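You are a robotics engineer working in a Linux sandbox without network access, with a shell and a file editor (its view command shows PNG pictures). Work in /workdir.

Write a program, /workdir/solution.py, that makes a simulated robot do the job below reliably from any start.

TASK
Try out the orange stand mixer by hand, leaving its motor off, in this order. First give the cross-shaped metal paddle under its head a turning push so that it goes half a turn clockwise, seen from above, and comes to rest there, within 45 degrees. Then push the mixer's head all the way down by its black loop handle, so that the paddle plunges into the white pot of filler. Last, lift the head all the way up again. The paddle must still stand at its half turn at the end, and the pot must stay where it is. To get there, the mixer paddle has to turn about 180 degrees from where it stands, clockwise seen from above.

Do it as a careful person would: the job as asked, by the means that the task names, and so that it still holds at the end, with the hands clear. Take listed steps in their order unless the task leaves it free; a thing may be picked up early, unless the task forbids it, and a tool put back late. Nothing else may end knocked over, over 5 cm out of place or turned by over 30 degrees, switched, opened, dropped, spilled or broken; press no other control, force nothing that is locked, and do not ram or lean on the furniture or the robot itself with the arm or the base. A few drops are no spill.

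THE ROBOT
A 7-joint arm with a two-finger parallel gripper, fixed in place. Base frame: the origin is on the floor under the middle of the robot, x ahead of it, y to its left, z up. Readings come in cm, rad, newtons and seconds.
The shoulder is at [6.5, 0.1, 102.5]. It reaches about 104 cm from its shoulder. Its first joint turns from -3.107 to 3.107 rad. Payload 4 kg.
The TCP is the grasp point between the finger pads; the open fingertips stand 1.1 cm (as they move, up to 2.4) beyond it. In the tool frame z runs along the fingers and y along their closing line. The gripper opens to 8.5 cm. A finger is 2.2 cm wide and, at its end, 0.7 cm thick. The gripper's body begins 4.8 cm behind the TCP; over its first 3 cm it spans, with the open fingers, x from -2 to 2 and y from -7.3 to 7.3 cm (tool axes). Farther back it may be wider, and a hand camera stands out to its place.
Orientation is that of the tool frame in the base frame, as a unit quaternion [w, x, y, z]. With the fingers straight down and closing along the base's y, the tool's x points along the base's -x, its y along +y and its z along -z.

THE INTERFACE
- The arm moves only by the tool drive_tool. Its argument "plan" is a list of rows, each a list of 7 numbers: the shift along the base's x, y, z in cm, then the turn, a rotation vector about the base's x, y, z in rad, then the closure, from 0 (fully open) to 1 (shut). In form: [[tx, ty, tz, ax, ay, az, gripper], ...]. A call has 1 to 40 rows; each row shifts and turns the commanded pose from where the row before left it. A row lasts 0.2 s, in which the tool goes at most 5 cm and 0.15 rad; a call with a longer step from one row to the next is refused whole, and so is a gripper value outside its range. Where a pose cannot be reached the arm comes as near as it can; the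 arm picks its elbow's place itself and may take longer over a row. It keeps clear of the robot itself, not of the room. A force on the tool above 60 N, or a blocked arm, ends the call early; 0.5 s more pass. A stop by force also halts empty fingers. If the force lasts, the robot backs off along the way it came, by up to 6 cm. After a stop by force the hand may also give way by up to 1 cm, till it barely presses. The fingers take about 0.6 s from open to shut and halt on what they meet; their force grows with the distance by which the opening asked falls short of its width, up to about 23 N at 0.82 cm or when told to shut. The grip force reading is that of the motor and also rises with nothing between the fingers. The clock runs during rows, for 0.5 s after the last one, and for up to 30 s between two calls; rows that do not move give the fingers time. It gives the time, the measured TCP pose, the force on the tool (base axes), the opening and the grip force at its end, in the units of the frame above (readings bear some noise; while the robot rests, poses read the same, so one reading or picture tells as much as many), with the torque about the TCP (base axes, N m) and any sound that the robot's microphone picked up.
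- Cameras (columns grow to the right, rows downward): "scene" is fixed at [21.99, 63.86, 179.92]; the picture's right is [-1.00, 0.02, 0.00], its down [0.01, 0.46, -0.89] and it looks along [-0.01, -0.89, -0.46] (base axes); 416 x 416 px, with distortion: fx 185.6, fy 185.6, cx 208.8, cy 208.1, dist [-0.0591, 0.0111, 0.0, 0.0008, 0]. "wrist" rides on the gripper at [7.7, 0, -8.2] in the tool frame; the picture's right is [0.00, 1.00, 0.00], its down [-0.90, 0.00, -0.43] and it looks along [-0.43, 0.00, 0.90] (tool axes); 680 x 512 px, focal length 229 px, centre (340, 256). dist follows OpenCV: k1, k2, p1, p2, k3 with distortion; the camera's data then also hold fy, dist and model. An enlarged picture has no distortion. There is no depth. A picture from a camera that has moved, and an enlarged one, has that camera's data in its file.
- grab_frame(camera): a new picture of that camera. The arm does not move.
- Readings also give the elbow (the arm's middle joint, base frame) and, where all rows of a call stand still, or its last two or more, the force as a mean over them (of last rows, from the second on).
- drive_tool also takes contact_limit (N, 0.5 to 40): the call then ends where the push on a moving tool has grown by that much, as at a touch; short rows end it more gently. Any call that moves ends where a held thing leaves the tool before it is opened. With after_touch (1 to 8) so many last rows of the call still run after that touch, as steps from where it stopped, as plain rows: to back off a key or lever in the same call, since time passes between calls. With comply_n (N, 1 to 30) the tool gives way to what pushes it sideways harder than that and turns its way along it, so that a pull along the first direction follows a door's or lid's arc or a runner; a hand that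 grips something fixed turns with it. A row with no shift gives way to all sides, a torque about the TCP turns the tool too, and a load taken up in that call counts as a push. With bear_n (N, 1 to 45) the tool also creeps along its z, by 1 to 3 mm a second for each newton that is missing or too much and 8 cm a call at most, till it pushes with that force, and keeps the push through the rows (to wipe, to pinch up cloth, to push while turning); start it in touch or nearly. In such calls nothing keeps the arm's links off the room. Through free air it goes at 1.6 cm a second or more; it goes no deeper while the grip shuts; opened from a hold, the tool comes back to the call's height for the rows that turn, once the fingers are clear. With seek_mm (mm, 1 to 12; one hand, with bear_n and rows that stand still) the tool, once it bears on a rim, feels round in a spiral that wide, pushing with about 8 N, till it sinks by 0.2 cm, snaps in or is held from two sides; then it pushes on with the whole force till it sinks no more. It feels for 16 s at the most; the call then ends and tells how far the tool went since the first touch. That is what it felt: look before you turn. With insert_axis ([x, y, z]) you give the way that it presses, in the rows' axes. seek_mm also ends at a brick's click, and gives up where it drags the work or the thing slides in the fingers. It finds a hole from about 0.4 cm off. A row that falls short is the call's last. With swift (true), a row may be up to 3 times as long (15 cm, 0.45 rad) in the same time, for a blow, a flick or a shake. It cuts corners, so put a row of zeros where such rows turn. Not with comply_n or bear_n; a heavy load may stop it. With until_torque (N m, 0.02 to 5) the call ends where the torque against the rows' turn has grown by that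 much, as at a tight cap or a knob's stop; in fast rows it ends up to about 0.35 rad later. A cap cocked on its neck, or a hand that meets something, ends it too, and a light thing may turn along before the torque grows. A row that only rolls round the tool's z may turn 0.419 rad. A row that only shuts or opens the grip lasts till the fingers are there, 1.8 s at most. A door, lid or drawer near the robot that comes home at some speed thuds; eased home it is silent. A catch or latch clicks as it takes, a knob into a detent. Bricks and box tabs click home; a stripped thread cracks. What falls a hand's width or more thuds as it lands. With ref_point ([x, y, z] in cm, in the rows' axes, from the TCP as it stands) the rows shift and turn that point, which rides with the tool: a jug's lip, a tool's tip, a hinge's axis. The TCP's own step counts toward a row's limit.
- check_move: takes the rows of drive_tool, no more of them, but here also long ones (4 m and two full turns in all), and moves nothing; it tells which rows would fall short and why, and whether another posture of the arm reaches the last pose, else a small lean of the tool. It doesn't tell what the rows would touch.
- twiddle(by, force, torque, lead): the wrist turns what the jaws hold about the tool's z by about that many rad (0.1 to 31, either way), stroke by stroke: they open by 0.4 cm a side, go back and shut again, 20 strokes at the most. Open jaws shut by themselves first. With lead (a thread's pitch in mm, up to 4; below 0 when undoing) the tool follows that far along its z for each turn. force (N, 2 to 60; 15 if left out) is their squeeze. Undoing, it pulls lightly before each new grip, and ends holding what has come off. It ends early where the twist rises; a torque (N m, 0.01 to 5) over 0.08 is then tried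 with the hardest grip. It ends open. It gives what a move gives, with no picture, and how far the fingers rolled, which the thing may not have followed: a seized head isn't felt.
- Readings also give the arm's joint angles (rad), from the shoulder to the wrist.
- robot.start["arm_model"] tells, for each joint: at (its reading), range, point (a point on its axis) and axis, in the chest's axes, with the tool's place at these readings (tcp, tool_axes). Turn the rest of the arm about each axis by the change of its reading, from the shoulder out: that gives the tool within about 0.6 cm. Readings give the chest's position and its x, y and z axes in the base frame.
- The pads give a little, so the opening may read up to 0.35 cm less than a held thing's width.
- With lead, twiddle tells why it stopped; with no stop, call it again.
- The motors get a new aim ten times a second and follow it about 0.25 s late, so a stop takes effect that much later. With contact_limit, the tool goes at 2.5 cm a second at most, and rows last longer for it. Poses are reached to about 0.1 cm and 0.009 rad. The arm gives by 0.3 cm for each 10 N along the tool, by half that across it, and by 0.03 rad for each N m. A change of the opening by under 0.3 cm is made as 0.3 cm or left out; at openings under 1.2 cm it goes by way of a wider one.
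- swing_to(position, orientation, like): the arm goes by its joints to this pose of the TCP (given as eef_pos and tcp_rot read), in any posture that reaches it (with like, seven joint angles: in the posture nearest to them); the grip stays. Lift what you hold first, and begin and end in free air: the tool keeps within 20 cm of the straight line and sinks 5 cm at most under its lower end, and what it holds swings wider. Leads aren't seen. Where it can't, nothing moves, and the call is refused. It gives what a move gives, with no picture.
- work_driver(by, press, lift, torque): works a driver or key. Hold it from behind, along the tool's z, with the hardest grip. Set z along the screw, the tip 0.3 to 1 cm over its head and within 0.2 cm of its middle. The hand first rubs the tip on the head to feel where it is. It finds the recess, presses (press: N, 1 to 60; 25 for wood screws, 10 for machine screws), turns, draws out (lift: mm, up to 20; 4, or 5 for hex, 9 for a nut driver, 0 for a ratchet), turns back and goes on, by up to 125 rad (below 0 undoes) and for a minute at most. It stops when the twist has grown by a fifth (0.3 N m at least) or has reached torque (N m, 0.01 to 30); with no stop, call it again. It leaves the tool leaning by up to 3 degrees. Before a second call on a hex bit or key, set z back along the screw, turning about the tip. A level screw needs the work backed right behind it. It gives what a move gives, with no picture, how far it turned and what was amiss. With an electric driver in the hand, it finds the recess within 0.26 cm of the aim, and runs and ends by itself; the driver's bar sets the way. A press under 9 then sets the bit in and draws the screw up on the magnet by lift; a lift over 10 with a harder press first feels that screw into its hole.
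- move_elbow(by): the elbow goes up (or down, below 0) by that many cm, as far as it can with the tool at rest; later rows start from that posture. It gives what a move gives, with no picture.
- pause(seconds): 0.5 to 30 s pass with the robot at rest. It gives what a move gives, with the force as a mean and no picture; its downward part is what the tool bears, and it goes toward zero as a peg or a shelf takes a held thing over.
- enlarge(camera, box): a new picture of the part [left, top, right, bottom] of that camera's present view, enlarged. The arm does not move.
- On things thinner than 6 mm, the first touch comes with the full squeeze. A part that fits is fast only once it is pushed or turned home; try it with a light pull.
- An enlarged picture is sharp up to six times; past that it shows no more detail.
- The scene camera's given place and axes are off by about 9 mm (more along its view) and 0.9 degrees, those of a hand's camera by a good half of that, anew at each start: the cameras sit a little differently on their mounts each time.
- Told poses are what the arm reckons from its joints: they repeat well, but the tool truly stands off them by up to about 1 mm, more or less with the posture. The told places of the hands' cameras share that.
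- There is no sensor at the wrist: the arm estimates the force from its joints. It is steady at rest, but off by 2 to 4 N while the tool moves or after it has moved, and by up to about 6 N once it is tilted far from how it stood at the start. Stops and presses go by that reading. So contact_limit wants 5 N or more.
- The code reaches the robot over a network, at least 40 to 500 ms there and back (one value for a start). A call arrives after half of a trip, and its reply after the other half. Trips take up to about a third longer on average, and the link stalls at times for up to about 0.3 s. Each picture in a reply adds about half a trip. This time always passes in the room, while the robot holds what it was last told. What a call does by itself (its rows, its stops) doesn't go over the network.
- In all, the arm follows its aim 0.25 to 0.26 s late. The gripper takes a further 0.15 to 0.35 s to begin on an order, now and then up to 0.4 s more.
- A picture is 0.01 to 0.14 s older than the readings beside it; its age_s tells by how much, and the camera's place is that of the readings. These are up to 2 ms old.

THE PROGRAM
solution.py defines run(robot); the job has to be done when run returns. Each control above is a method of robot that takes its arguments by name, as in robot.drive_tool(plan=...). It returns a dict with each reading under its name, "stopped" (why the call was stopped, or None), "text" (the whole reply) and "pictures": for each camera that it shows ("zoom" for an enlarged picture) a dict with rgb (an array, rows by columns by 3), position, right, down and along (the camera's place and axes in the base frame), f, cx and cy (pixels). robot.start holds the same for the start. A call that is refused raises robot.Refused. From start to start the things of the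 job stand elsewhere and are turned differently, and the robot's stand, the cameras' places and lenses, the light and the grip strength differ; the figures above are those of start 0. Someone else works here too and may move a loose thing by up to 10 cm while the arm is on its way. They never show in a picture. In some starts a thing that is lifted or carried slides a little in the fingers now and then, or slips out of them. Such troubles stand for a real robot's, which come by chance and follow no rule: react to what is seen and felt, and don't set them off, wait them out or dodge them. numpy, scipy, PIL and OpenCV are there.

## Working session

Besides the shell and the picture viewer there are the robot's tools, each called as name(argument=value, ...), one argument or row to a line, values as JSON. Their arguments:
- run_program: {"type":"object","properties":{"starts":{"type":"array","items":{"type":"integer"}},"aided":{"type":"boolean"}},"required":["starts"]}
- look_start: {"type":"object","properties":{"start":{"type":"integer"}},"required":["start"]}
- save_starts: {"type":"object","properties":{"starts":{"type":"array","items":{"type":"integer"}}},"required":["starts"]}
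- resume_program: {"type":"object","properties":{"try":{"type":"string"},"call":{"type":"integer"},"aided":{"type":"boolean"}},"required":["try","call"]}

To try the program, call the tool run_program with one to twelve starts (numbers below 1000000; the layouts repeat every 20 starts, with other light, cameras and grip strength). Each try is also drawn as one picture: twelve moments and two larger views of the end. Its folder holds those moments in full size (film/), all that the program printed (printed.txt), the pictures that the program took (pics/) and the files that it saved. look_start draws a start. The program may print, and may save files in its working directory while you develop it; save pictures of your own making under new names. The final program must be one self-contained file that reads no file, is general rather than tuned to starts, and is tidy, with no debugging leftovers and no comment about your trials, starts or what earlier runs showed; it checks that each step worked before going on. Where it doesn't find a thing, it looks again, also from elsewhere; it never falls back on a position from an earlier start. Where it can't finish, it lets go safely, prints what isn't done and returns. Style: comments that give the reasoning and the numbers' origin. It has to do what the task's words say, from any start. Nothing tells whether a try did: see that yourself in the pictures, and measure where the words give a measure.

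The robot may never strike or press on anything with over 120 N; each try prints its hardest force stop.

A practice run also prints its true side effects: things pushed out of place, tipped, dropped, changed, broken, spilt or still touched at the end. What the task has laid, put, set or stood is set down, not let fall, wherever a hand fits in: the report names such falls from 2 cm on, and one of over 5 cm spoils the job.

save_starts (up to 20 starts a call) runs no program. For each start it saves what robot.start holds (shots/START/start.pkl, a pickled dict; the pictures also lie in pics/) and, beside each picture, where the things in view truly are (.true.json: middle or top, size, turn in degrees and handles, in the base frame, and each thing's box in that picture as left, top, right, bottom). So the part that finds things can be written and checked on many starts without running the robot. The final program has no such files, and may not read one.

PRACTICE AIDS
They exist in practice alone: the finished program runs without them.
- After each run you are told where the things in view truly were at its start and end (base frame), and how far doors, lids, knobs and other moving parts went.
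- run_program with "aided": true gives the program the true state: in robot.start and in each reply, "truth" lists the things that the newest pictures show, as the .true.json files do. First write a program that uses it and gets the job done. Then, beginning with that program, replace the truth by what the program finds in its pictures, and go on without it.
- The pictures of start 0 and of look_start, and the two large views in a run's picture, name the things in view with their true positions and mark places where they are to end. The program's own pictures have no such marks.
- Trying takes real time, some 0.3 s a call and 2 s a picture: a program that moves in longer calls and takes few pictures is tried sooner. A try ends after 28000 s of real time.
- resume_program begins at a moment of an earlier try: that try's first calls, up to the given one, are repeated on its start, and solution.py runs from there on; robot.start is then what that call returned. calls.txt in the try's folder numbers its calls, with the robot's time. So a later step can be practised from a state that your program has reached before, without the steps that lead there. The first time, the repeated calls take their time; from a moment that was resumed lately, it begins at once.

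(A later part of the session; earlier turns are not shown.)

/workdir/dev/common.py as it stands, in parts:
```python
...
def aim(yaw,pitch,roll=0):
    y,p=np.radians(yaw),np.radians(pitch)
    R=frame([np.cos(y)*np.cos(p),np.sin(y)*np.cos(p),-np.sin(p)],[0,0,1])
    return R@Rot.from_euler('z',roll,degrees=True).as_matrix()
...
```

```bash
cd /workdir; cat > dev/main.py <<'EOF'
"""Try out the stand mixer by hand: half-turn the paddle, push the head down, lift it.

The orange head is found by its colours, and the paddle under it by its edges.  One
open fingertip is set between two blades and carried round the shaft, while the hand
camera counts the turn.  Then the loop handle is gripped and slid from stop to stop.

Lengths are in cm, angles in degrees.  Yaw and blade angles count anticlockwise seen
from above, so the paddle's clockwise turn makes them smaller.
"""
import cv2
import numpy as np
from scipy.optimize import minimize
from scipy.spatial.transform import Rotation

# The mixer's own dimensions, triangulated from pictures of it.  They count from the
# "hub", where the shaft meets the blades' upper edges: x points from the handle to
# the column, z up.
BLADE_RADIUS, BLADE_HALF_THICKNESS, SHAFT_RADIUS = 3.0, 0.1, 0.37
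RING_OUTER, RING_INNER, RING_TOP, RING_FOOT = 3.14, 2.94, -1.72, -2.48
POT_OUTER, POT_INNER, POT_RIM = 5.87, 5.67, -7.9
MOTOR_RADIUS, MOTOR_FOOT, MOTOR_TOP = 4.3, 16.1, 26.8
CAP_RADIUS, CAP_TOP = 4.8, 29.5
BRACKET = ((3.0, 18.3), (-3.5, 3.5), (16.6, 20.2))     # from the motor to the column
BAR = np.array([-9.0, 0.0, 19.1])                      # middle of the handle's bar
BAR_RADIUS, BAR_HALF_LENGTH, HANDLE_ROOT = 0.9, 5.8, (-1.0, 4.2)
TRAVEL = 15.0                                          # the head's way down the column

# The middle of the left pad's end face with the jaws open, in the tool frame: half the
# 8.5 opening plus half the 0.7 pad to the side, and 1.1 beyond the TCP.
FINGERTIP = np.array([0.0, -4.6, 1.1])
# At this pitch the pad's lower corner hangs 0.95 under FINGERTIP, and the hand camera
# still passes under the handle.
PUSH_PITCH = 30.0
# Circling 0.25 under the blades' tops, the corner overlaps them by 1.2 and clears the
# ring by 0.5; at radius 2.1 it is 0.9 inside their ends and well clear of the shaft.
PUSH_DEPTH, PUSH_RADIUS = 0.25, 2.1
# The fingertip's place round the shaft and the hand's yaw there, both from the mixer's
# x.  Yawing along keeps the finger's side off the next blade, and the hand on the
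# mixer's open side.
PUSH_PLACES, PUSH_YAWS = (-10.0, 250.0), (-80.0, 5.0)
ENTRY_LAG = 60.0         # behind the blade: the finger's back needs the larger share of the gap
LEG = 60.0               # under a quarter turn between looks, so that like blades can't be confused
TURN_AIM, TURN_ALLOWED = 5.0, 35.0      # off the half turn; the task allows 45

UP = np.array([0.0, 0.0, 1.0])


class Unfinished(Exception):
    """A step could not be done or could not be confirmed."""


def heading(angle):
    """Level unit vector(s) at the given angle(s)."""
    angle = np.radians(angle)
    return np.stack([np.cos(angle), np.sin(angle), np.zeros_like(angle)], axis=-1)


def bearing(vector):
    return float(np.degrees(np.arctan2(vector[1], vector[0])))


def wrap(angle, period):
    """The angle's equivalent that lies nearest to zero."""
    return (angle + period / 2) % period - period / 2


def about_z(angle):
    return Rotation.from_euler("z", angle, degrees=True).as_matrix()


def tool_axes(yaw, pitch, roll=0.0):
    """Tool frame with the fingers at yaw, pitched down; at roll 0 the camera is on top."""
    level = np.array([[0.0, 0.0, 1.0], [0.0, -1.0, 0.0], [1.0, 0.0, 0.0]])
    return Rotation.from_euler("ZY", [yaw, pitch], degrees=True).as_matrix() @ level @ about_z(roll)


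# ---------------------------------------------------------------------------- seeing

class View:
    """A picture without distortion, and its camera."""

    def __init__(self, picture):
        self.rgb = np.asarray(picture["rgb"], np.uint8)
        self.eye = np.array(picture["position"], float)
        self.axes = np.column_stack([picture[k] for k in ("right", "down", "along")])
        self.f = picture["f"]
        self.centre = np.array([picture["cx"], picture["cy"]]) - 0.5
        if "dist" in picture:
            cx, cy = self.centre
            lens = np.array([[self.f, 0, cx], [0, picture.get("fy", self.f), cy], [0, 0, 1]])
            ideal = np.array([[self.f, 0, cx], [0, self.f, cy], [0, 0, 1]])
            self.rgb = cv2.undistort(self.rgb, lens, np.array(picture["dist"], float), None, ideal)

    def project(self, points):
        local = (points - self.eye) @ self.axes
        return self.centre + self.f * local[..., :2] / np.maximum(local[..., 2:], 1.0)

    def ray(self, pixel):
        ray = self.axes @ np.append((pixel - self.centre) / self.f, 1.0)
        return ray / np.linalg.norm(ray)

    def sight_axes(self, point):
        """Rows: two directions across the line of sight to the point, and the one along it."""
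        along = (point - self.eye) / np.linalg.norm(point - self.eye)
        across = np.cross(self.axes[:, 1], along)
        across /= np.linalg.norm(across)
        return np.array([across, np.cross(along, across), along])


def head_parts():
    """The head as convex solids, each a colour (0 orange, 1 dark) and its corner points."""
    circle = heading(np.arange(0.0, 360.0, 15.0))
    ball = BAR_RADIUS * np.vstack([circle[::2][:, order] for order in ([0, 1, 2], [0, 2, 1], [2, 0, 1])])
    root, end = np.array([*HANDLE_ROOT, BAR[2]]), BAR + [0, BAR_HALF_LENGTH, 0]
    mirror = np.array([1, -1, 1])
    parts = [(0, np.array(np.meshgrid(*BRACKET)).reshape(3, -1).T),
             (0, np.vstack([MOTOR_RADIUS * circle + z * UP for z in (MOTOR_FOOT, MOTOR_TOP)])),
             (1, np.vstack([CAP_RADIUS * circle + z * UP for z in (MOTOR_TOP, CAP_TOP)]))]
    for a, b in ((root, end), (root * mirror, end * mirror), (end, end * mirror)):
        parts.append((1, np.vstack([a + ball, b + ball])))
    return parts


def colour_votes(rgb):
    """For each pixel, votes from -1 to 1 that it is orange and that it is dark."""
    red, green, blue = np.moveaxis(cv2.GaussianBlur(rgb.astype(np.float32), (0, 0), 0.7) + 8, 2, 0)
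    # Measured against the picture's greys, log(red / green) is about 0.6 on the orange
    # paint and under 0.3 on wood; plain red has no more green than blue.
    redness, yellowness = np.log(red / green), np.log(green / blue)
    redness -= np.percentile(redness, 25)
    yellowness -= np.percentile(yellowness, 25)
    orange = np.clip(np.minimum(redness - 0.38, yellowness - 0.12) / 0.1, -1, 1)
    # Cap and handle have under 0.4 of the wall's brightness.
    dark = np.clip((0.55 - red / np.percentile(red, 85)) / 0.15, -1, 1)
    return np.dstack([orange, np.minimum(dark, -orange)])


def fit_head(view, votes, pixel, area):
    """Fit the head's shape to one orange patch.  Gives (agreement, hub, facing)."""
    parts = head_parts()
    distance = view.f * np.sqrt(2 * MOTOR_RADIUS * (MOTOR_TOP - MOTOR_FOOT) / area)
    middle = view.eye + distance * view.ray(pixel)
    guess, axes = middle - (MOTOR_FOOT + MOTOR_TOP) / 2 * UP, view.sight_axes(middle)
    # A window 50 cm wide round the patch, at 4 px to the cm whatever the distance.
    size, scale = 200, 4 * distance / view.f
    offset = size / 2 - scale * pixel
    window = cv2.warpAffine(votes, np.column_stack([scale * np.eye(2), offset]), (size, size))

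    def paint(x):
        hub, turn = guess + x[:3] @ axes, about_z(x[3])
        solids = [(colour, hub + corners @ turn.T) for colour, corners in parts]
        solids.sort(key=lambda solid: -np.linalg.norm(solid[1].mean(axis=0) - view.eye))
        canvas = np.zeros((size, size, 2), np.uint8)
        for colour, corners in solids:
            outline = cv2.convexHull(np.round(16 * (scale * view.project(corners) + offset)).astype(np.int32))
            cv2.fillConvexPoly(canvas, outline, (255 * (1 - colour), 255 * colour), cv2.LINE_8, 4)
        return canvas / np.float32(255)

    def polish(x, steps):
        simplex = np.vstack([x, x + np.diag(steps)])
        return minimize(lambda y: -float(np.vdot(paint(y), window)), x, method="Nelder-Mead",
                        options={"initial_simplex": simplex, "xatol": 0.1, "fatol": 1.0, "maxfev": 200})

    # The mixer is worked from its handle's side, so that side is roughly toward the robot.
    steps = np.array([1.5, 1.5, 0.12 * distance, 20.0])
    fits = [polish(np.array([0, 0, 0, bearing(guess) + turn]), steps) for turn in (-45, 0, 45)]
    best = polish(min(fits, key=lambda fit: fit.fun).x, steps / 2).x
    canvas = paint(best)
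    agreement = (canvas * window).sum(axis=(0, 1)) / (canvas.sum(axis=(0, 1)) + 1)
    return float(agreement.min()), guess + best[:3] @ axes, float(best[3])


def find_head(view):
    """(agreement, hub, facing) of what looks most like the head; agreement is 1 at best."""
    votes = colour_votes(view.rgb)
    patches = cv2.morphologyEx((votes[..., 0] > 0).astype(np.uint8), cv2.MORPH_CLOSE, np.ones((3, 3), np.uint8))
    _, _, stats, centres = cv2.connectedComponentsWithStats(patches)
    areas = stats[:, cv2.CC_STAT_AREA]
    # Under 40 px the head would be over 3 m away.
    largest = [i for i in 1 + np.argsort(-areas[1:])[:4] if areas[i] > 40]
    fits = [fit_head(view, votes, centres[i], areas[i]) for i in largest]
    return max(fits, key=lambda fit: fit[0], default=(-1.0, None, None))


class Edges:
    """How strong an edge a picture has at each pixel, for each of eight directions."""

    def __init__(self, view):
        self.view = view
        light = np.log(cv2.GaussianBlur(view.rgb.astype(np.float32), (0, 0), 1.2) + 20)
        dv, du = np.gradient(light, axis=(0, 1))
        slopes = np.array([np.linalg.norm(dv * np.cos(a) - du * np.sin(a), axis=2)
                           for a in np.arange(8, dtype=np.float32) * np.float32(np.pi / 8)])
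        excess = np.maximum(slopes - np.roll(slopes, 4, axis=0), 0)
        # A step of 10 % in brightness scores about 0.5, and no edge more than 1, so that
        # faint steel on steel counts beside the stark edges of the background.
        self.sharp = excess / (excess + 0.04)
        self.wide = np.array([cv2.dilate(layer, np.ones((5, 5), np.uint8)) for layer in self.sharp])

    def score(self, outline, origins, wide=False):
        """Mean edge strength along an outline (points, tangents), at each of the origins."""
        points, tangents = outline
        first = origins[0] + points
        du, dv = (self.view.project(first + 0.05 * tangents) - self.view.project(first)).T
        direction = np.round(np.arctan2(dv, du) * 8 / np.pi).astype(int) % 8
        u, v = np.moveaxis(np.round(self.view.project(origins[:, None] + points)).astype(int), -1, 0)
        layers = self.wide if wide else self.sharp
        inside = (u >= 0) & (u < layers.shape[2]) & (v >= 0) & (v < layers.shape[1])
        return (layers[direction, v * inside, u * inside] * inside).mean(axis=1)


def joined(outlines):
    return tuple(np.vstack(column) for column in zip(*outlines))


def arc(radius, height, angles):
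    return radius * heading(angles) + height * UP, heading(angles + 90)


def line(start, direction, steps):
    return start + np.outer(steps, direction), np.tile(direction, (len(steps), 1))


def round_outline(near):
    """The shaft's sides and the part of the ring that no blade hides from the bearing `near`."""
    top, foot = near + np.linspace(-110, 110, 24), near + np.linspace(-75, 75, 16)
    shaft = [line(SHAFT_RADIUS * heading(near + side), UP, np.linspace(0.4, 2.5, 6)) for side in (-90, 90)]
    return joined([arc(RING_OUTER, RING_TOP, top), arc(RING_INNER, RING_TOP, top),
                   arc(RING_OUTER, RING_FOOT, foot), *shaft])


def blade_outline(phase):
    """The upper edges and outer ends of the four blades, one of which points to `phase`."""
    outlines = []
    for angle in phase + np.arange(0.0, 360.0, 90.0):
        out, aside = heading(angle), BLADE_HALF_THICKNESS * heading(angle + 90)
        for face in (aside, -aside):
            outlines.append(line(face, out, np.linspace(0.7, BLADE_RADIUS - 0.1, 10)))
            outlines.append(line(face + BLADE_RADIUS * out, UP, np.linspace(RING_TOP + 0.3, -0.2, 3)))
    return joined(outlines)


def lattice(centre, axes, reaches, steps):
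    """Points round the centre along the axes; the centre itself comes first."""
    ticks = [step * np.arange(-round(reach / step), round(reach / step) + 1) for reach, step in zip(reaches, steps)]
    return np.vstack([centre, centre + np.array(np.meshgrid(*ticks)).reshape(len(ticks), -1).T @ axes])


def find_paddle(view, guess, reach):
    """(hub, phase) of the paddle within `reach` of the guess, or None."""
    edges, axes = Edges(view), view.sight_axes(guess)
    ring = round_outline(bearing(view.eye - guess))

    def best_of(hubs, phases, wide):
        round_score = edges.score(ring, hubs, wide)
        keep = np.argsort(-round_score)[:600]
        blades = np.array([edges.score(blade_outline(phase), hubs[keep], wide) for phase in phases])
        i, j = np.unravel_index(np.argmax(blades + round_score[keep]), blades.shape)
        return hubs[keep[j]], phases[i]

    # The steps match the width of the edges: about 4 px at first, then 1 px.
    phases = np.arange(0.0, 90.0, 3.0)
    hub, phase = best_of(lattice(guess, axes, (reach, reach, 1.5 * reach), (0.08, 0.08, 0.4)), phases, True)
    hub, phase = best_of(lattice(hub, axes, (0.12, 0.12, 0.6), (0.02, 0.02, 0.06)),
                         phase + np.arange(-4.0, 4.1, 0.5), False)
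    found = edges.score(blade_outline(phase), hub[None])[0]
    rival = max(edges.score(blade_outline(phase + turn), hub[None])[0] for turn in np.arange(15.0, 76.0, 3.0))
    STATS.append((found, rival, edges.score(ring, hub[None])[0]))
    return (hub, float(phase)) if found > 0.2 and found > 1.5 * rival else None


def find_pot(view, guess):
    """The middle of the pot's rim within 3 cm of the guess, or None."""
    edges = Edges(view)
    angles = np.arange(0.0, 360.0, 6.0)
    rim = joined([arc(POT_OUTER, 0, angles), arc(POT_INNER, 0, angles)])
    middles = lattice(guess, np.eye(3)[:2], (3, 3), (0.08, 0.08))
    scores = edges.score(rim, middles, wide=True)
    STATS.append(('pot', scores.max(), np.median(scores)))
    return middles[np.argmax(scores)] if scores.max() > 0.4 else None


STATS = []
EOF
cat > dev/t7.py <<'EOF'
import sys,time,pickle,json
exec(open('dev/main.py').read())
np.set_printoptions(precision=2,suppress=True,linewidth=200)
for s in range(20):
    d=pickle.load(open(f'shots/{s}/start.pkl','rb'))
    c=[t for t in json.load(open(f'shots/{s}/pics/000_scene.true.json'))['things'] if t['name']=='mixer paddle'][0]['centre']; c[2]=108.9
    t=time.time(); a,h,f=find_head(View(d['pictures']['scene'])); print(s,round(a,2),h-c,round(f),round(bearing(h)-bearing(c),1),round(time.time()-t,1),'| wrist',round(find_head(View(d['pictures']['wrist']))[0],2))
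out=pickle.load(open('runs/004_start0/out.pkl','rb')); c=np.array([71,-35,108.9])
V=lambda i:View(list(out[i][2]['pictures'].values())[0])
for i in (0,2,14,16,18,20):
    a,h,f=find_head(V(i)); print(i,round(a,2),h-c,round(f,1))
for i in (3,5,7,9,11,13):
    t=time.time(); r=find_paddle(V(i),c+[1,-.8,.7],2.0); print(i,r and (r[0]-c,r[1]),np.array(STATS[-1]),round(time.time()-t,1))
for i in (2,3,4,5,6,7): print('pot',find_pot(V(i),c+POT_RIM*UP),STATS[-1])
out=pickle.load(open('runs/006_start0/out.pkl','rb'))
for i in (1,3,5,7,9,11,14):
    t=time.time(); r=find_paddle(V(i),c,.6); print(out[i][0],r and (r[0]-c,r[1]),np.array(STATS[-1]),round(time.time()-t,1))
EOF
python3 dev/t7.py
```

```text
0 0.6 [ 2.41 -1.53 -0.4 ] 0 -0.2 0.5 | wrist -0.54
1 0.62 [ 1.46 -2.41 -1.59] 0 -1.2 0.3 | wrist -0.57
2 0.61 [ 2.35 -4.52 -1.85] -1 -1.9 0.2 | wrist -0.46
3 0.64 [ 0.64 -2.59 -1.37] -1 -1.5 0.3 | wrist 0.0
4 0.63 [ 1.25 -7.11 -6.75] 4 -3.7 0.2 | wrist -0.08
5 0.63 [ 4.46 -5.91 -3.23] -2 -2.5 0.1 | wrist 0.09
6 0.75 [-1.3   0.22  0.76] 4 -0.3 0.3 | wrist 0.23
7 0.61 [ 3.44 -3.06 -3.45] -1 -1.1 0.1 | wrist -0.22
8 0.65 [-0.48 -2.7  -1.85] -1 -1.9 0.2 | wrist 0.18
9 0.65 [-0.59 -2.93 -1.43] 0 -2.1 0.3 | wrist -0.46
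10 0.6 [ 0.17  1.39 -1.15] 2 1.0 0.2 | wrist -0.5
11 0.61 [ 3.42 -1.48 -1.41] -3 -0.1 0.3 | wrist -0.49
12 0.61 [ 3.52 -6.34 -3.25] 4 -2.8 0.4 | wrist -0.52
13 0.54 [ 1.94 -5.87 -2.42] -2 -2.7 0.2 | wrist 0.0
14 0.71 [-0.56 -0.54  0.1 ] 4 -0.5 0.2 | wrist -0.39
15 0.64 [ 2.23 -2.73 -1.27] -2 -1.0 0.3 | wrist 0.0
16 0.69 [ 0.12 -1.52  0.55] 2 -0.9 0.2 | wrist 0.11
17 0.5 [-0.61  0.7  -1.63] 2 0.3 0.5 | wrist 0.0
18 0.56 [ 3.61 -5.12 -5.11] 0 -2.0 0.2 | wrist 0.93
19 0.65 [ 0.74  1.72 -2.68] 3 1.4 0.4 | wrist 0.07
0 0.28 [ 0.94 -0.64 -0.15] -5.6
2 -0.86 [ 14.84 -38.67 -62.16] -107.6
14 0.69 [-0.17 -0.12 -0.  ] -3.1
16 0.68 [ 0.02 -0.04 -0.08] -3.2
18 0.63 [ 0.12 -0.15 -0.02] 0.7
20 0.79 [ 0.25 -0.13 -0.16] 0.7
3 (array([-0.09, -0.19,  0.05]), 0.5) [0.64 0.21 0.55] 0.7
5 (array([-0.16, -0.1 ,  0.11]), 0.5) [0.67 0.18 0.54] 0.5
7 (array([ 0.09, -0.23,  0.02]), 0.5) [0.57 0.18 0.5 ] 0.4
9 (array([ 0.06, -0.2 ,  0.01]), 1.0) [0.59 0.17 0.34] 0.4
11 (array([-0.11, -0.22,  0.15]), 0.5) [0.6  0.16 0.49] 0.4
13 (array([-0.11, -0.22,  0.15]), 0.5) [0.36 0.14 0.31] 0.6
pot [ 70.84 -35.08 101.  ] ('pot', np.float32(0.82015073), np.float32(0.38091648))
pot [ 70.92 -35.16 101.  ] ('pot', np.float32(0.5747941), np.float32(0.15693581))
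pot [ 70.92 -35.   101.  ] ('pot', np.float32(0.80988395), np.float32(0.3813668))
pot [ 70.92 -35.16 101.  ] ('pot', np.float32(0.4872945), np.float32(0.15129387))
pot [ 71.16 -35.24 101.  ] ('pot', np.float32(0.8409687), np.float32(0.38035393))
pot [ 71.16 -35.24 101.  ] ('pot', np.float32(0.5629491), np.float32(0.14407468))
prez (array([-0.05, -0.22,  0.16]), 0.5) [0.63 0.16 0.48] 0.2
inz (array([-0.06, -0.27,  0.23]), 0.0) [0.54 0.13 0.43] 0.2
s0 181.0z (array([-0.12, -0.21,  0.2 ]), 64.0) [0.51 0.16 0.43] 0.2
s1 122.0z (array([-0.15, -0.15,  0.24]), 21.0) [0.51 0.16 0.5 ] 0.2
s2 63.0z (array([-0.22, -0.09,  0.3 ]), 53.0) [0.45 0.16 0.51] 0.2
s3 4.0z (array([-0.19, -0.01,  0.25]), 85.0) [0.57 0.14 0.5 ] 0.2
outz (array([-0.19,  0.02,  0.29]), 85.0) [0.58 0.22 0.67] 0.2
```

```bash
cd /workdir; python3 - <<'EOF'
s=open('dev/main.py').read()
s=s.replace('''    agreement = (canvas * window).sum(axis=(0, 1)) / (canvas.sum(axis=(0, 1)) + 1)
    return float(agreement.min()), guess + best[:3] @ axes, float(best[3])
''','''    painted = canvas.sum(axis=(0, 1)) + 1
    # Both colours have to agree, and the shape has to cover the patch: a tiny head would
    # fit into any orange thing that has a dark neighbour.
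    agreement = min(*((canvas * window).sum(axis=(0, 1)) / painted), painted[0] / (area * scale ** 2))
    return float(agreement), guess + best[:3] @ axes, float(best[3])
''')
s=s.replace('''

STATS = []
''','''

# ---------------------------------------------------------------------------- moving

class Hand:
    """The robot's controls, with the latest readings."""

    def __init__(self, robot):
        self.robot, self.reading, self.grip = robot, robot.start, 0.0
        wrist = View(robot.start["pictures"]["wrist"])
        self.camera_place = (wrist.eye - self.place) @ self.axes
        self.camera_axes = self.axes.T @ wrist.axes
        self.camera_f, self.camera_size = wrist.f, np.array(wrist.rgb.shape[1::-1])

    @property
    def place(self):
        return np.array(self.reading["eef_pos"], float)

    @property
    def axes(self):
        return Rotation.from_quat(np.roll(self.reading["tcp_rot"], -1)).as_matrix()

    def drive(self, rows, contact_limit=None):
        """Run the rows; tells whether they all ran."""
        options = {} if contact_limit is None else {"contact_limit": contact_limit}
        for first in range(0, len(rows), 40):
            plan = [[*map(float, row), self.grip] for row in rows[first:first + 40]]
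            self.reading = self.robot.drive_tool(plan=plan, **options)
            if self.reading["stopped"]:
                return False
        return True

    def follow(self, poses, step=2.0, contact_limit=None):
        """Go through the poses (place, axes), `step` cm a row; tells whether the last was reached."""
        rows, (place, axes) = [], (self.place, self.axes)
        for next_place, next_axes in poses:
            shift, turn = next_place - place, Rotation.from_matrix(next_axes @ axes.T).as_rotvec()
            count = int(max(np.linalg.norm(shift) / step, np.linalg.norm(turn) / 0.12)) + 1
            rows += [np.append(shift, turn) / count] * count
            place, axes = next_place, next_axes
        ran = self.drive(rows, contact_limit)
        askew = Rotation.from_matrix(axes @ self.axes.T).magnitude()
        return ran and np.linalg.norm(self.place - place) < 0.5 and askew < 0.05

    def go(self, *poses):
        """A move through free air, which has to arrive."""
        if not self.follow(poses):
            raise Unfinished(f"a move fell short ({self.reading['stopped'] or 'out of reach'})")

    def swing(self, place, axes):
        """A long move through free air, into a posture with the elbow up and the joints mid-range."""
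        like = [float(np.radians(bearing(place))), 0.0, 0.0, 1.8, 0.0, 0.0, 0.0]
        try:
            self.reading = self.robot.swing_to(
                position=place.tolist(), like=like,
                orientation=np.roll(Rotation.from_matrix(axes).as_quat(), 1).tolist())
        except self.robot.Refused:
            self.go((place, axes))
        if self.reading["stopped"]:
            raise Unfinished(f"a move was stopped ({self.reading['stopped']})")

    def set_grip(self, closure):
        self.grip = closure
        self.drive([np.zeros(6)] * 2)

    def back_off(self, distance):
        """Draw the fingers straight back the way they point."""
        self.go((self.place - distance * self.axes[:, 2], self.axes))

    def look(self):
        return View(self.robot.grab_frame(camera="wrist")["pictures"]["wrist"])

    def look_at(self, point, span):
        """An enlarged view of the point, `span` cm high at its distance."""
        local = ((point - self.place) @ self.axes - self.camera_place) @ self.camera_axes
        size = self.camera_size
        half = size / 2 * min(1.0, self.camera_f * span / local[2] / size[1])
        middle = np.clip(size / 2 + self.camera_f * local[:2] / local[2], half, size - half)
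        box = np.round([*(middle - half), *(middle + half)]).astype(int).tolist()
        return View(self.robot.enlarge(camera="wrist", box=box)["pictures"]["zoom"])


# ---------------------------------------------------------------------------- the job

class Mixer:
    """What is known of the mixer, and the steps of the job."""

    def __init__(self, hand):
        self.hand = hand
        self.hub = None                  # with the head up
        self.facing = None               # bearing of the mixer's x
        self.first_phase = None          # bearing of one blade before the push
        self.turned = 0.0                # clockwise since then
        self.camera_error = np.zeros(3)  # how far off the hand camera shows things, in its axes

    def viewpoint(self, yaw, distance=9.0, rise=0.0, pitch=25.0, roll=0.0):
        """A pose that faces the paddle.  As preset, the fingertips stay 4.5 from the blades
        and the camera 5 under the handle, more than a rough place can be wrong by."""
        yaw += self.facing
        return self.hub - distance * heading(yaw) + rise * UP, tool_axes(yaw, pitch, roll)

    def locate(self, scene):
        """Find the head from afar, then the paddle from near by."""
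        agreement, hub, _ = find_head(scene)
        hint = [bearing(hub)] if agreement > 0.3 else []
        for direction in hint + [0.0, -40.0, 40.0]:
            # High over the bench's edge; from here the camera takes in the mixer from cap to pot.
            self.hand.swing(46.0 * heading(direction) + 140.0 * UP, tool_axes(direction, 20.0))
            agreement, self.hub, self.facing = find_head(self.hand.look())
            LOG('head', agreement, self.hub, self.facing)
            if agreement > 0.45 and self.measure_paddle():
                return
        raise Unfinished("the mixer and its paddle were not found")

    def measure_paddle(self):
        """Fix the hub and the blades' bearing; tells whether that worked.

        The camera's mount is off by some 5 mm, too much for the gap between two blades.
        That error turns with the hand while the paddle stays put, so views at different
        yaw and roll give both.
        """
        self.hand.swing(*self.viewpoint(-60.0, distance=18.0, rise=3.0))
        # Between the two sides the hand keeps close in, where the arm is not cramped.
        routes = [[dict(yaw=-60.0)],
                  [dict(yaw=-30.0, distance=7.0, pitch=20.0), dict(yaw=0.0)],
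                  [dict(yaw=0.0, distance=10.0, rise=3.0, pitch=30.0, roll=90.0)],
                  [dict(yaw=0.0, distance=10.0, rise=3.0, pitch=30.0, roll=-60.0)],
                  [dict(yaw=-12.0, distance=8.0, pitch=30.0)]]
        rows, seen, phases = [], [], []
        for route in routes:
            self.hand.go(*(self.viewpoint(**pose) for pose in route))
            view = self.hand.look_at(self.hub, 11.0)
            found = find_paddle(view, self.hub, 1.2 if seen else 2.0)
            LOG('view', found, STATS[-1])
            if found is None:
                continue
            if not seen:
                self.hub = found[0]
            # Depth comes from the paddle's size alone and counts half.
            weights = np.diag([1.0, 1.0, 0.5]) @ view.sight_axes(self.hub)
            rows.append(weights @ np.hstack([np.eye(3), view.axes]))
            seen.append(weights @ found[0])
            phases.append(found[1])
            if len(seen) >= 3:
                model, measured = np.vstack(rows), np.concatenate(seen)
                answer, _, _, strengths = np.linalg.lstsq(model, measured, rcond=None)
                misfit, spread = np.abs(model @ answer - measured).max(), wrap(np.array(phases) - phases[0], 90)
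                LOG('calib', answer, strengths[-1], misfit, spread)
                if strengths[-1] > 0.3 and misfit < 0.2 and np.ptp(spread) < 6:
                    self.hub, self.camera_error = answer[:3], answer[3:]
                    self.first_phase = phases[0] + spread.mean()
                    return True
        self.hand.go(self.viewpoint(0.0, distance=20.0))
        return False

    def see_paddle(self, reach=0.5):
        """(hub, phase) as they are now, from where the hand is, or None."""
        view = self.hand.look_at(self.hub, 10.0)
        error = view.axes @ self.camera_error
        found = find_paddle(view, self.hub + error, reach)
        LOG('see', found and (found[0] - error, found[1]), STATS[-1])
        return found and (found[0] - error, found[1])

    def count_turn(self, phase, expected):
        """The blades look alike every quarter turn: take the reading nearest to what is expected."""
        self.turned = expected + wrap(self.first_phase - phase - expected, 90)

    def push_pose(self, angle):
        """The pose with the fingertip at this bearing from the shaft."""
        axes = tool_axes(self.facing + np.interp(angle - self.facing, PUSH_PLACES, PUSH_YAWS), PUSH_PITCH)
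        return self.hub + PUSH_RADIUS * heading(angle) - PUSH_DEPTH * UP - axes @ FINGERTIP, axes

    def push_once(self):
        """Set the fingertip behind the blade at the front and carry it on toward the half turn."""
        # Of the four blades, the one from 20 degrees short of the front to 70 past it.
        blade = self.facing + 155 + wrap(self.first_phase - self.turned - self.facing - 155, 90)
        angle, last = blade + ENTRY_LAG, self.facing + PUSH_PLACES[0]
        place, axes = self.push_pose(angle)
        self.hand.go((place - 5 * axes[:, 2], axes))
        # The paddle turns with about 1 N and the force reading drifts by 4: 10 N is a snag.
        free = self.hand.follow([(place, axes)], step=0.5, contact_limit=10)
        while free and 180 - self.turned > TURN_AIM and angle > last:
            # The blade never gains much on the finger, so asking for what is left can't overshoot.
            leg = min(LEG, 180 - self.turned, angle - last)
            way = angle - np.linspace(0, leg, int(leg / 6) + 2)[1:]
            free = self.hand.follow([self.push_pose(a) for a in way], contact_limit=10)
            angle -= leg
            found = self.see_paddle()
            self.count_turn((found or self.look_again())[1], self.turned + leg / 2)
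            LOG('leg', angle, self.turned, free)
            if found is None:
                return
        self.hand.back_off(6.0)

    def look_again(self):
        """Draw the finger out and find the paddle from other sides."""
        self.hand.back_off(6.0)
        return self.inspect()

    def face(self, yaw):
        """Go round the paddle, close in, to the viewpoint at this yaw."""
        now = wrap(bearing(self.hand.axes[:, 2]) - self.facing, 360)
        between = np.linspace(now, yaw, int(abs(yaw - now) / 25) + 2)[1:-1]
        self.hand.go(*(self.viewpoint(y, distance=8.0, pitch=22.0) for y in between), self.viewpoint(yaw))

    def inspect(self, yaws=(0.0, -25.0, -50.0)):
        """(hub, phase), looked at with the hand clear of the paddle."""
        for yaw in yaws:
            self.face(yaw)
            found = self.see_paddle(reach=1.0)
            if found:
                return found
        raise Unfinished("the paddle could not be seen")

    def turn_paddle(self):
        for _ in range(4):
            self.push_once()
            self.count_turn(self.inspect()[1], self.turned)
            if self.turned > 180 - 2 * TURN_AIM:
                break
        if abs(self.turned - 180) > TURN_ALLOWED:
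            raise Unfinished(f"the paddle stands at {self.turned:.0f} degrees")

    def check_pot(self):
        """The ring has 2.5 of room all round in a centred pot; half of that has to be left."""
        rim = self.hub + POT_RIM * UP
        for yaw in (0.0, -25.0, -50.0):
            self.face(yaw)
            view = self.hand.look_at(rim, 16.0)
            guess = rim + view.axes @ self.camera_error
            middle = find_pot(view, guess)
            LOG('pot', None if middle is None else middle - guess, STATS[-1])
            if middle is not None and np.linalg.norm(middle - guess) < (POT_INNER - RING_OUTER) / 2:
                return
        raise Unfinished("the pot is not under the paddle")

    def bar(self):
        return self.hub + about_z(self.facing) @ BAR

    def grip_handle(self):
        """One finger over the bar and one under it, so that the pads bear the load squarely."""
        axes = tool_axes(self.facing, 0.0, 90.0)
        # Back first, so that the hand rises in front of the handle.
        self.hand.go(self.viewpoint(0.0, distance=18.0, rise=2.0, pitch=15.0), (self.bar() - 7 * axes[:, 2], axes))
        if not self.hand.follow([(self.bar(), axes)], step=0.5, contact_limit=10):
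            raise Unfinished("the hand met something on its way to the handle")
        self.hand.set_grip(1.0)
        if not self.holds_bar():
            raise Unfinished("the fingers missed the handle")

    def holds_bar(self):
        return abs(self.hand.reading["width"] - 2 * BAR_RADIUS) < 0.5

    def slide_head(self, height):
        """Slide the gripped head till it is felt to stop, with its bar at about this height."""
        sense = np.sign(height - self.hand.place[2])
        # A stop short of the end is only a stiff guide: then push harder.
        for limit in (15, 28, 40):
            left = max(0.0, sense * (height - self.hand.place[2]) - 1.0)
            # The last cm is slow, and goes on by more than the arm gives under that load.
            steps = [0.5] * int(left / 0.5) + [0.2] * int((2.5 + limit / 15) / 0.2)
            ran = self.hand.drive([[0, 0, sense * step, 0, 0, 0] for step in steps], limit)
            LOG('slide', limit, ran, self.hand.place[2] - height, self.hand.reading['force'], self.hand.reading['width'])
            if not self.holds_bar():
                raise Unfinished("the handle left the fingers")
            if not ran and sense * (height - self.hand.place[2]) < 0.5:
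                return
        raise Unfinished("the head did not come to its end stop")

    def plunge(self):
        self.check_pot()
        self.grip_handle()
        self.slide_head(self.bar()[2] - TRAVEL)

    def lift(self):
        self.slide_head(self.bar()[2])
        self.let_go()

    def let_go(self):
        self.hand.set_grip(0.0)
        self.hand.back_off(8.0)

    def confirm(self):
        """With the hand off: the head has stayed up, the paddle at its half turn, the pot in place."""
        self.hand.go(self.viewpoint(0.0, distance=18.0, rise=2.0, pitch=15.0))
        hub, phase = self.inspect()
        self.count_turn(phase, self.turned)
        if hub[2] < self.hub[2] - 0.4:
            raise Unfinished(f"the head stands {self.hub[2] - hub[2]:.1f} cm under its top")
        if abs(self.turned - 180) > TURN_ALLOWED:
            raise Unfinished(f"the paddle has moved to {self.turned:.0f} degrees")
        self.check_pot()
        self.hand.go(self.viewpoint(0.0, distance=18.0, rise=2.0))


def run(robot):
    mixer = Mixer(Hand(robot))
    steps = [("find the mixer", lambda: mixer.locate(View(robot.start["pictures"]["scene"]))),
             ("turn the paddle half a turn", mixer.turn_paddle),
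             ("push the head down", mixer.plunge),
             ("lift the head", mixer.lift),
             ("confirm the end state", mixer.confirm)]
    for done, (_, step) in enumerate(steps):
        try:
            step()
        except (Unfinished, robot.Refused) as trouble:
            print(f"Stopped: {trouble}. Not done: {', '.join(name for name, _ in steps[done:])}.")
            try:
                mixer.let_go()
            except (Unfinished, robot.Refused) as trouble:
                print(f"The hand could not draw back: {trouble}.")
            return
    print(f"Done: the paddle stands {mixer.turned:.0f} degrees clockwise, and the head went down and is up again.")
''')
open('dev/main.py','w').write(s)
EOF
cat > dev/debug.py <<'EOF'


STATS = []
import pickle
np.set_printoptions(precision=2, suppress=True, linewidth=200, legacy='1.25')
def LOG(*a): print(*[np.round(np.array(x), 2) if isinstance(x, tuple) and x and np.isscalar(x[0]) and not isinstance(x[0], str) else (round(float(x), 2) if isinstance(x, (float, np.floating)) else x) for x in a])
_run = run
class _Spy:
    def __init__(s, r): s.r = r; s.start = r.start; s.Refused = r.Refused; s.log = []
    def __getattr__(s, n):
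        def f(**k):
            try: r = getattr(s.r, n)(**k)
            except s.Refused as e:
                print('   REFUSED', n, e); raise
            s.log.append((n, k, r))
            if 'eef_pos' in r and n in ('drive_tool', 'swing_to'):
                print('     >', n[:5], r['t'], r['eef_pos'], 'q', np.array(r['joint angles']), 'el', np.array(r['elbow']).round(), 'F', r['force'], (r['stopped'] or '')[:60])
            return r
        return f
def run(robot):
    s = _Spy(robot)
    try: _run(s)
    finally: pickle.dump(s.log, open('log.pkl', 'wb'))
EOF
cat dev/main.py dev/debug.py > solution.py; python3 -c "
exec(open('solution.py').read()); A=tool_axes(-30,20,40); exec(open('dev/common.py').read()); print(np.abs(A-aim(-30,20,40)).max())"
```

```text
2.220446049250313e-16
```

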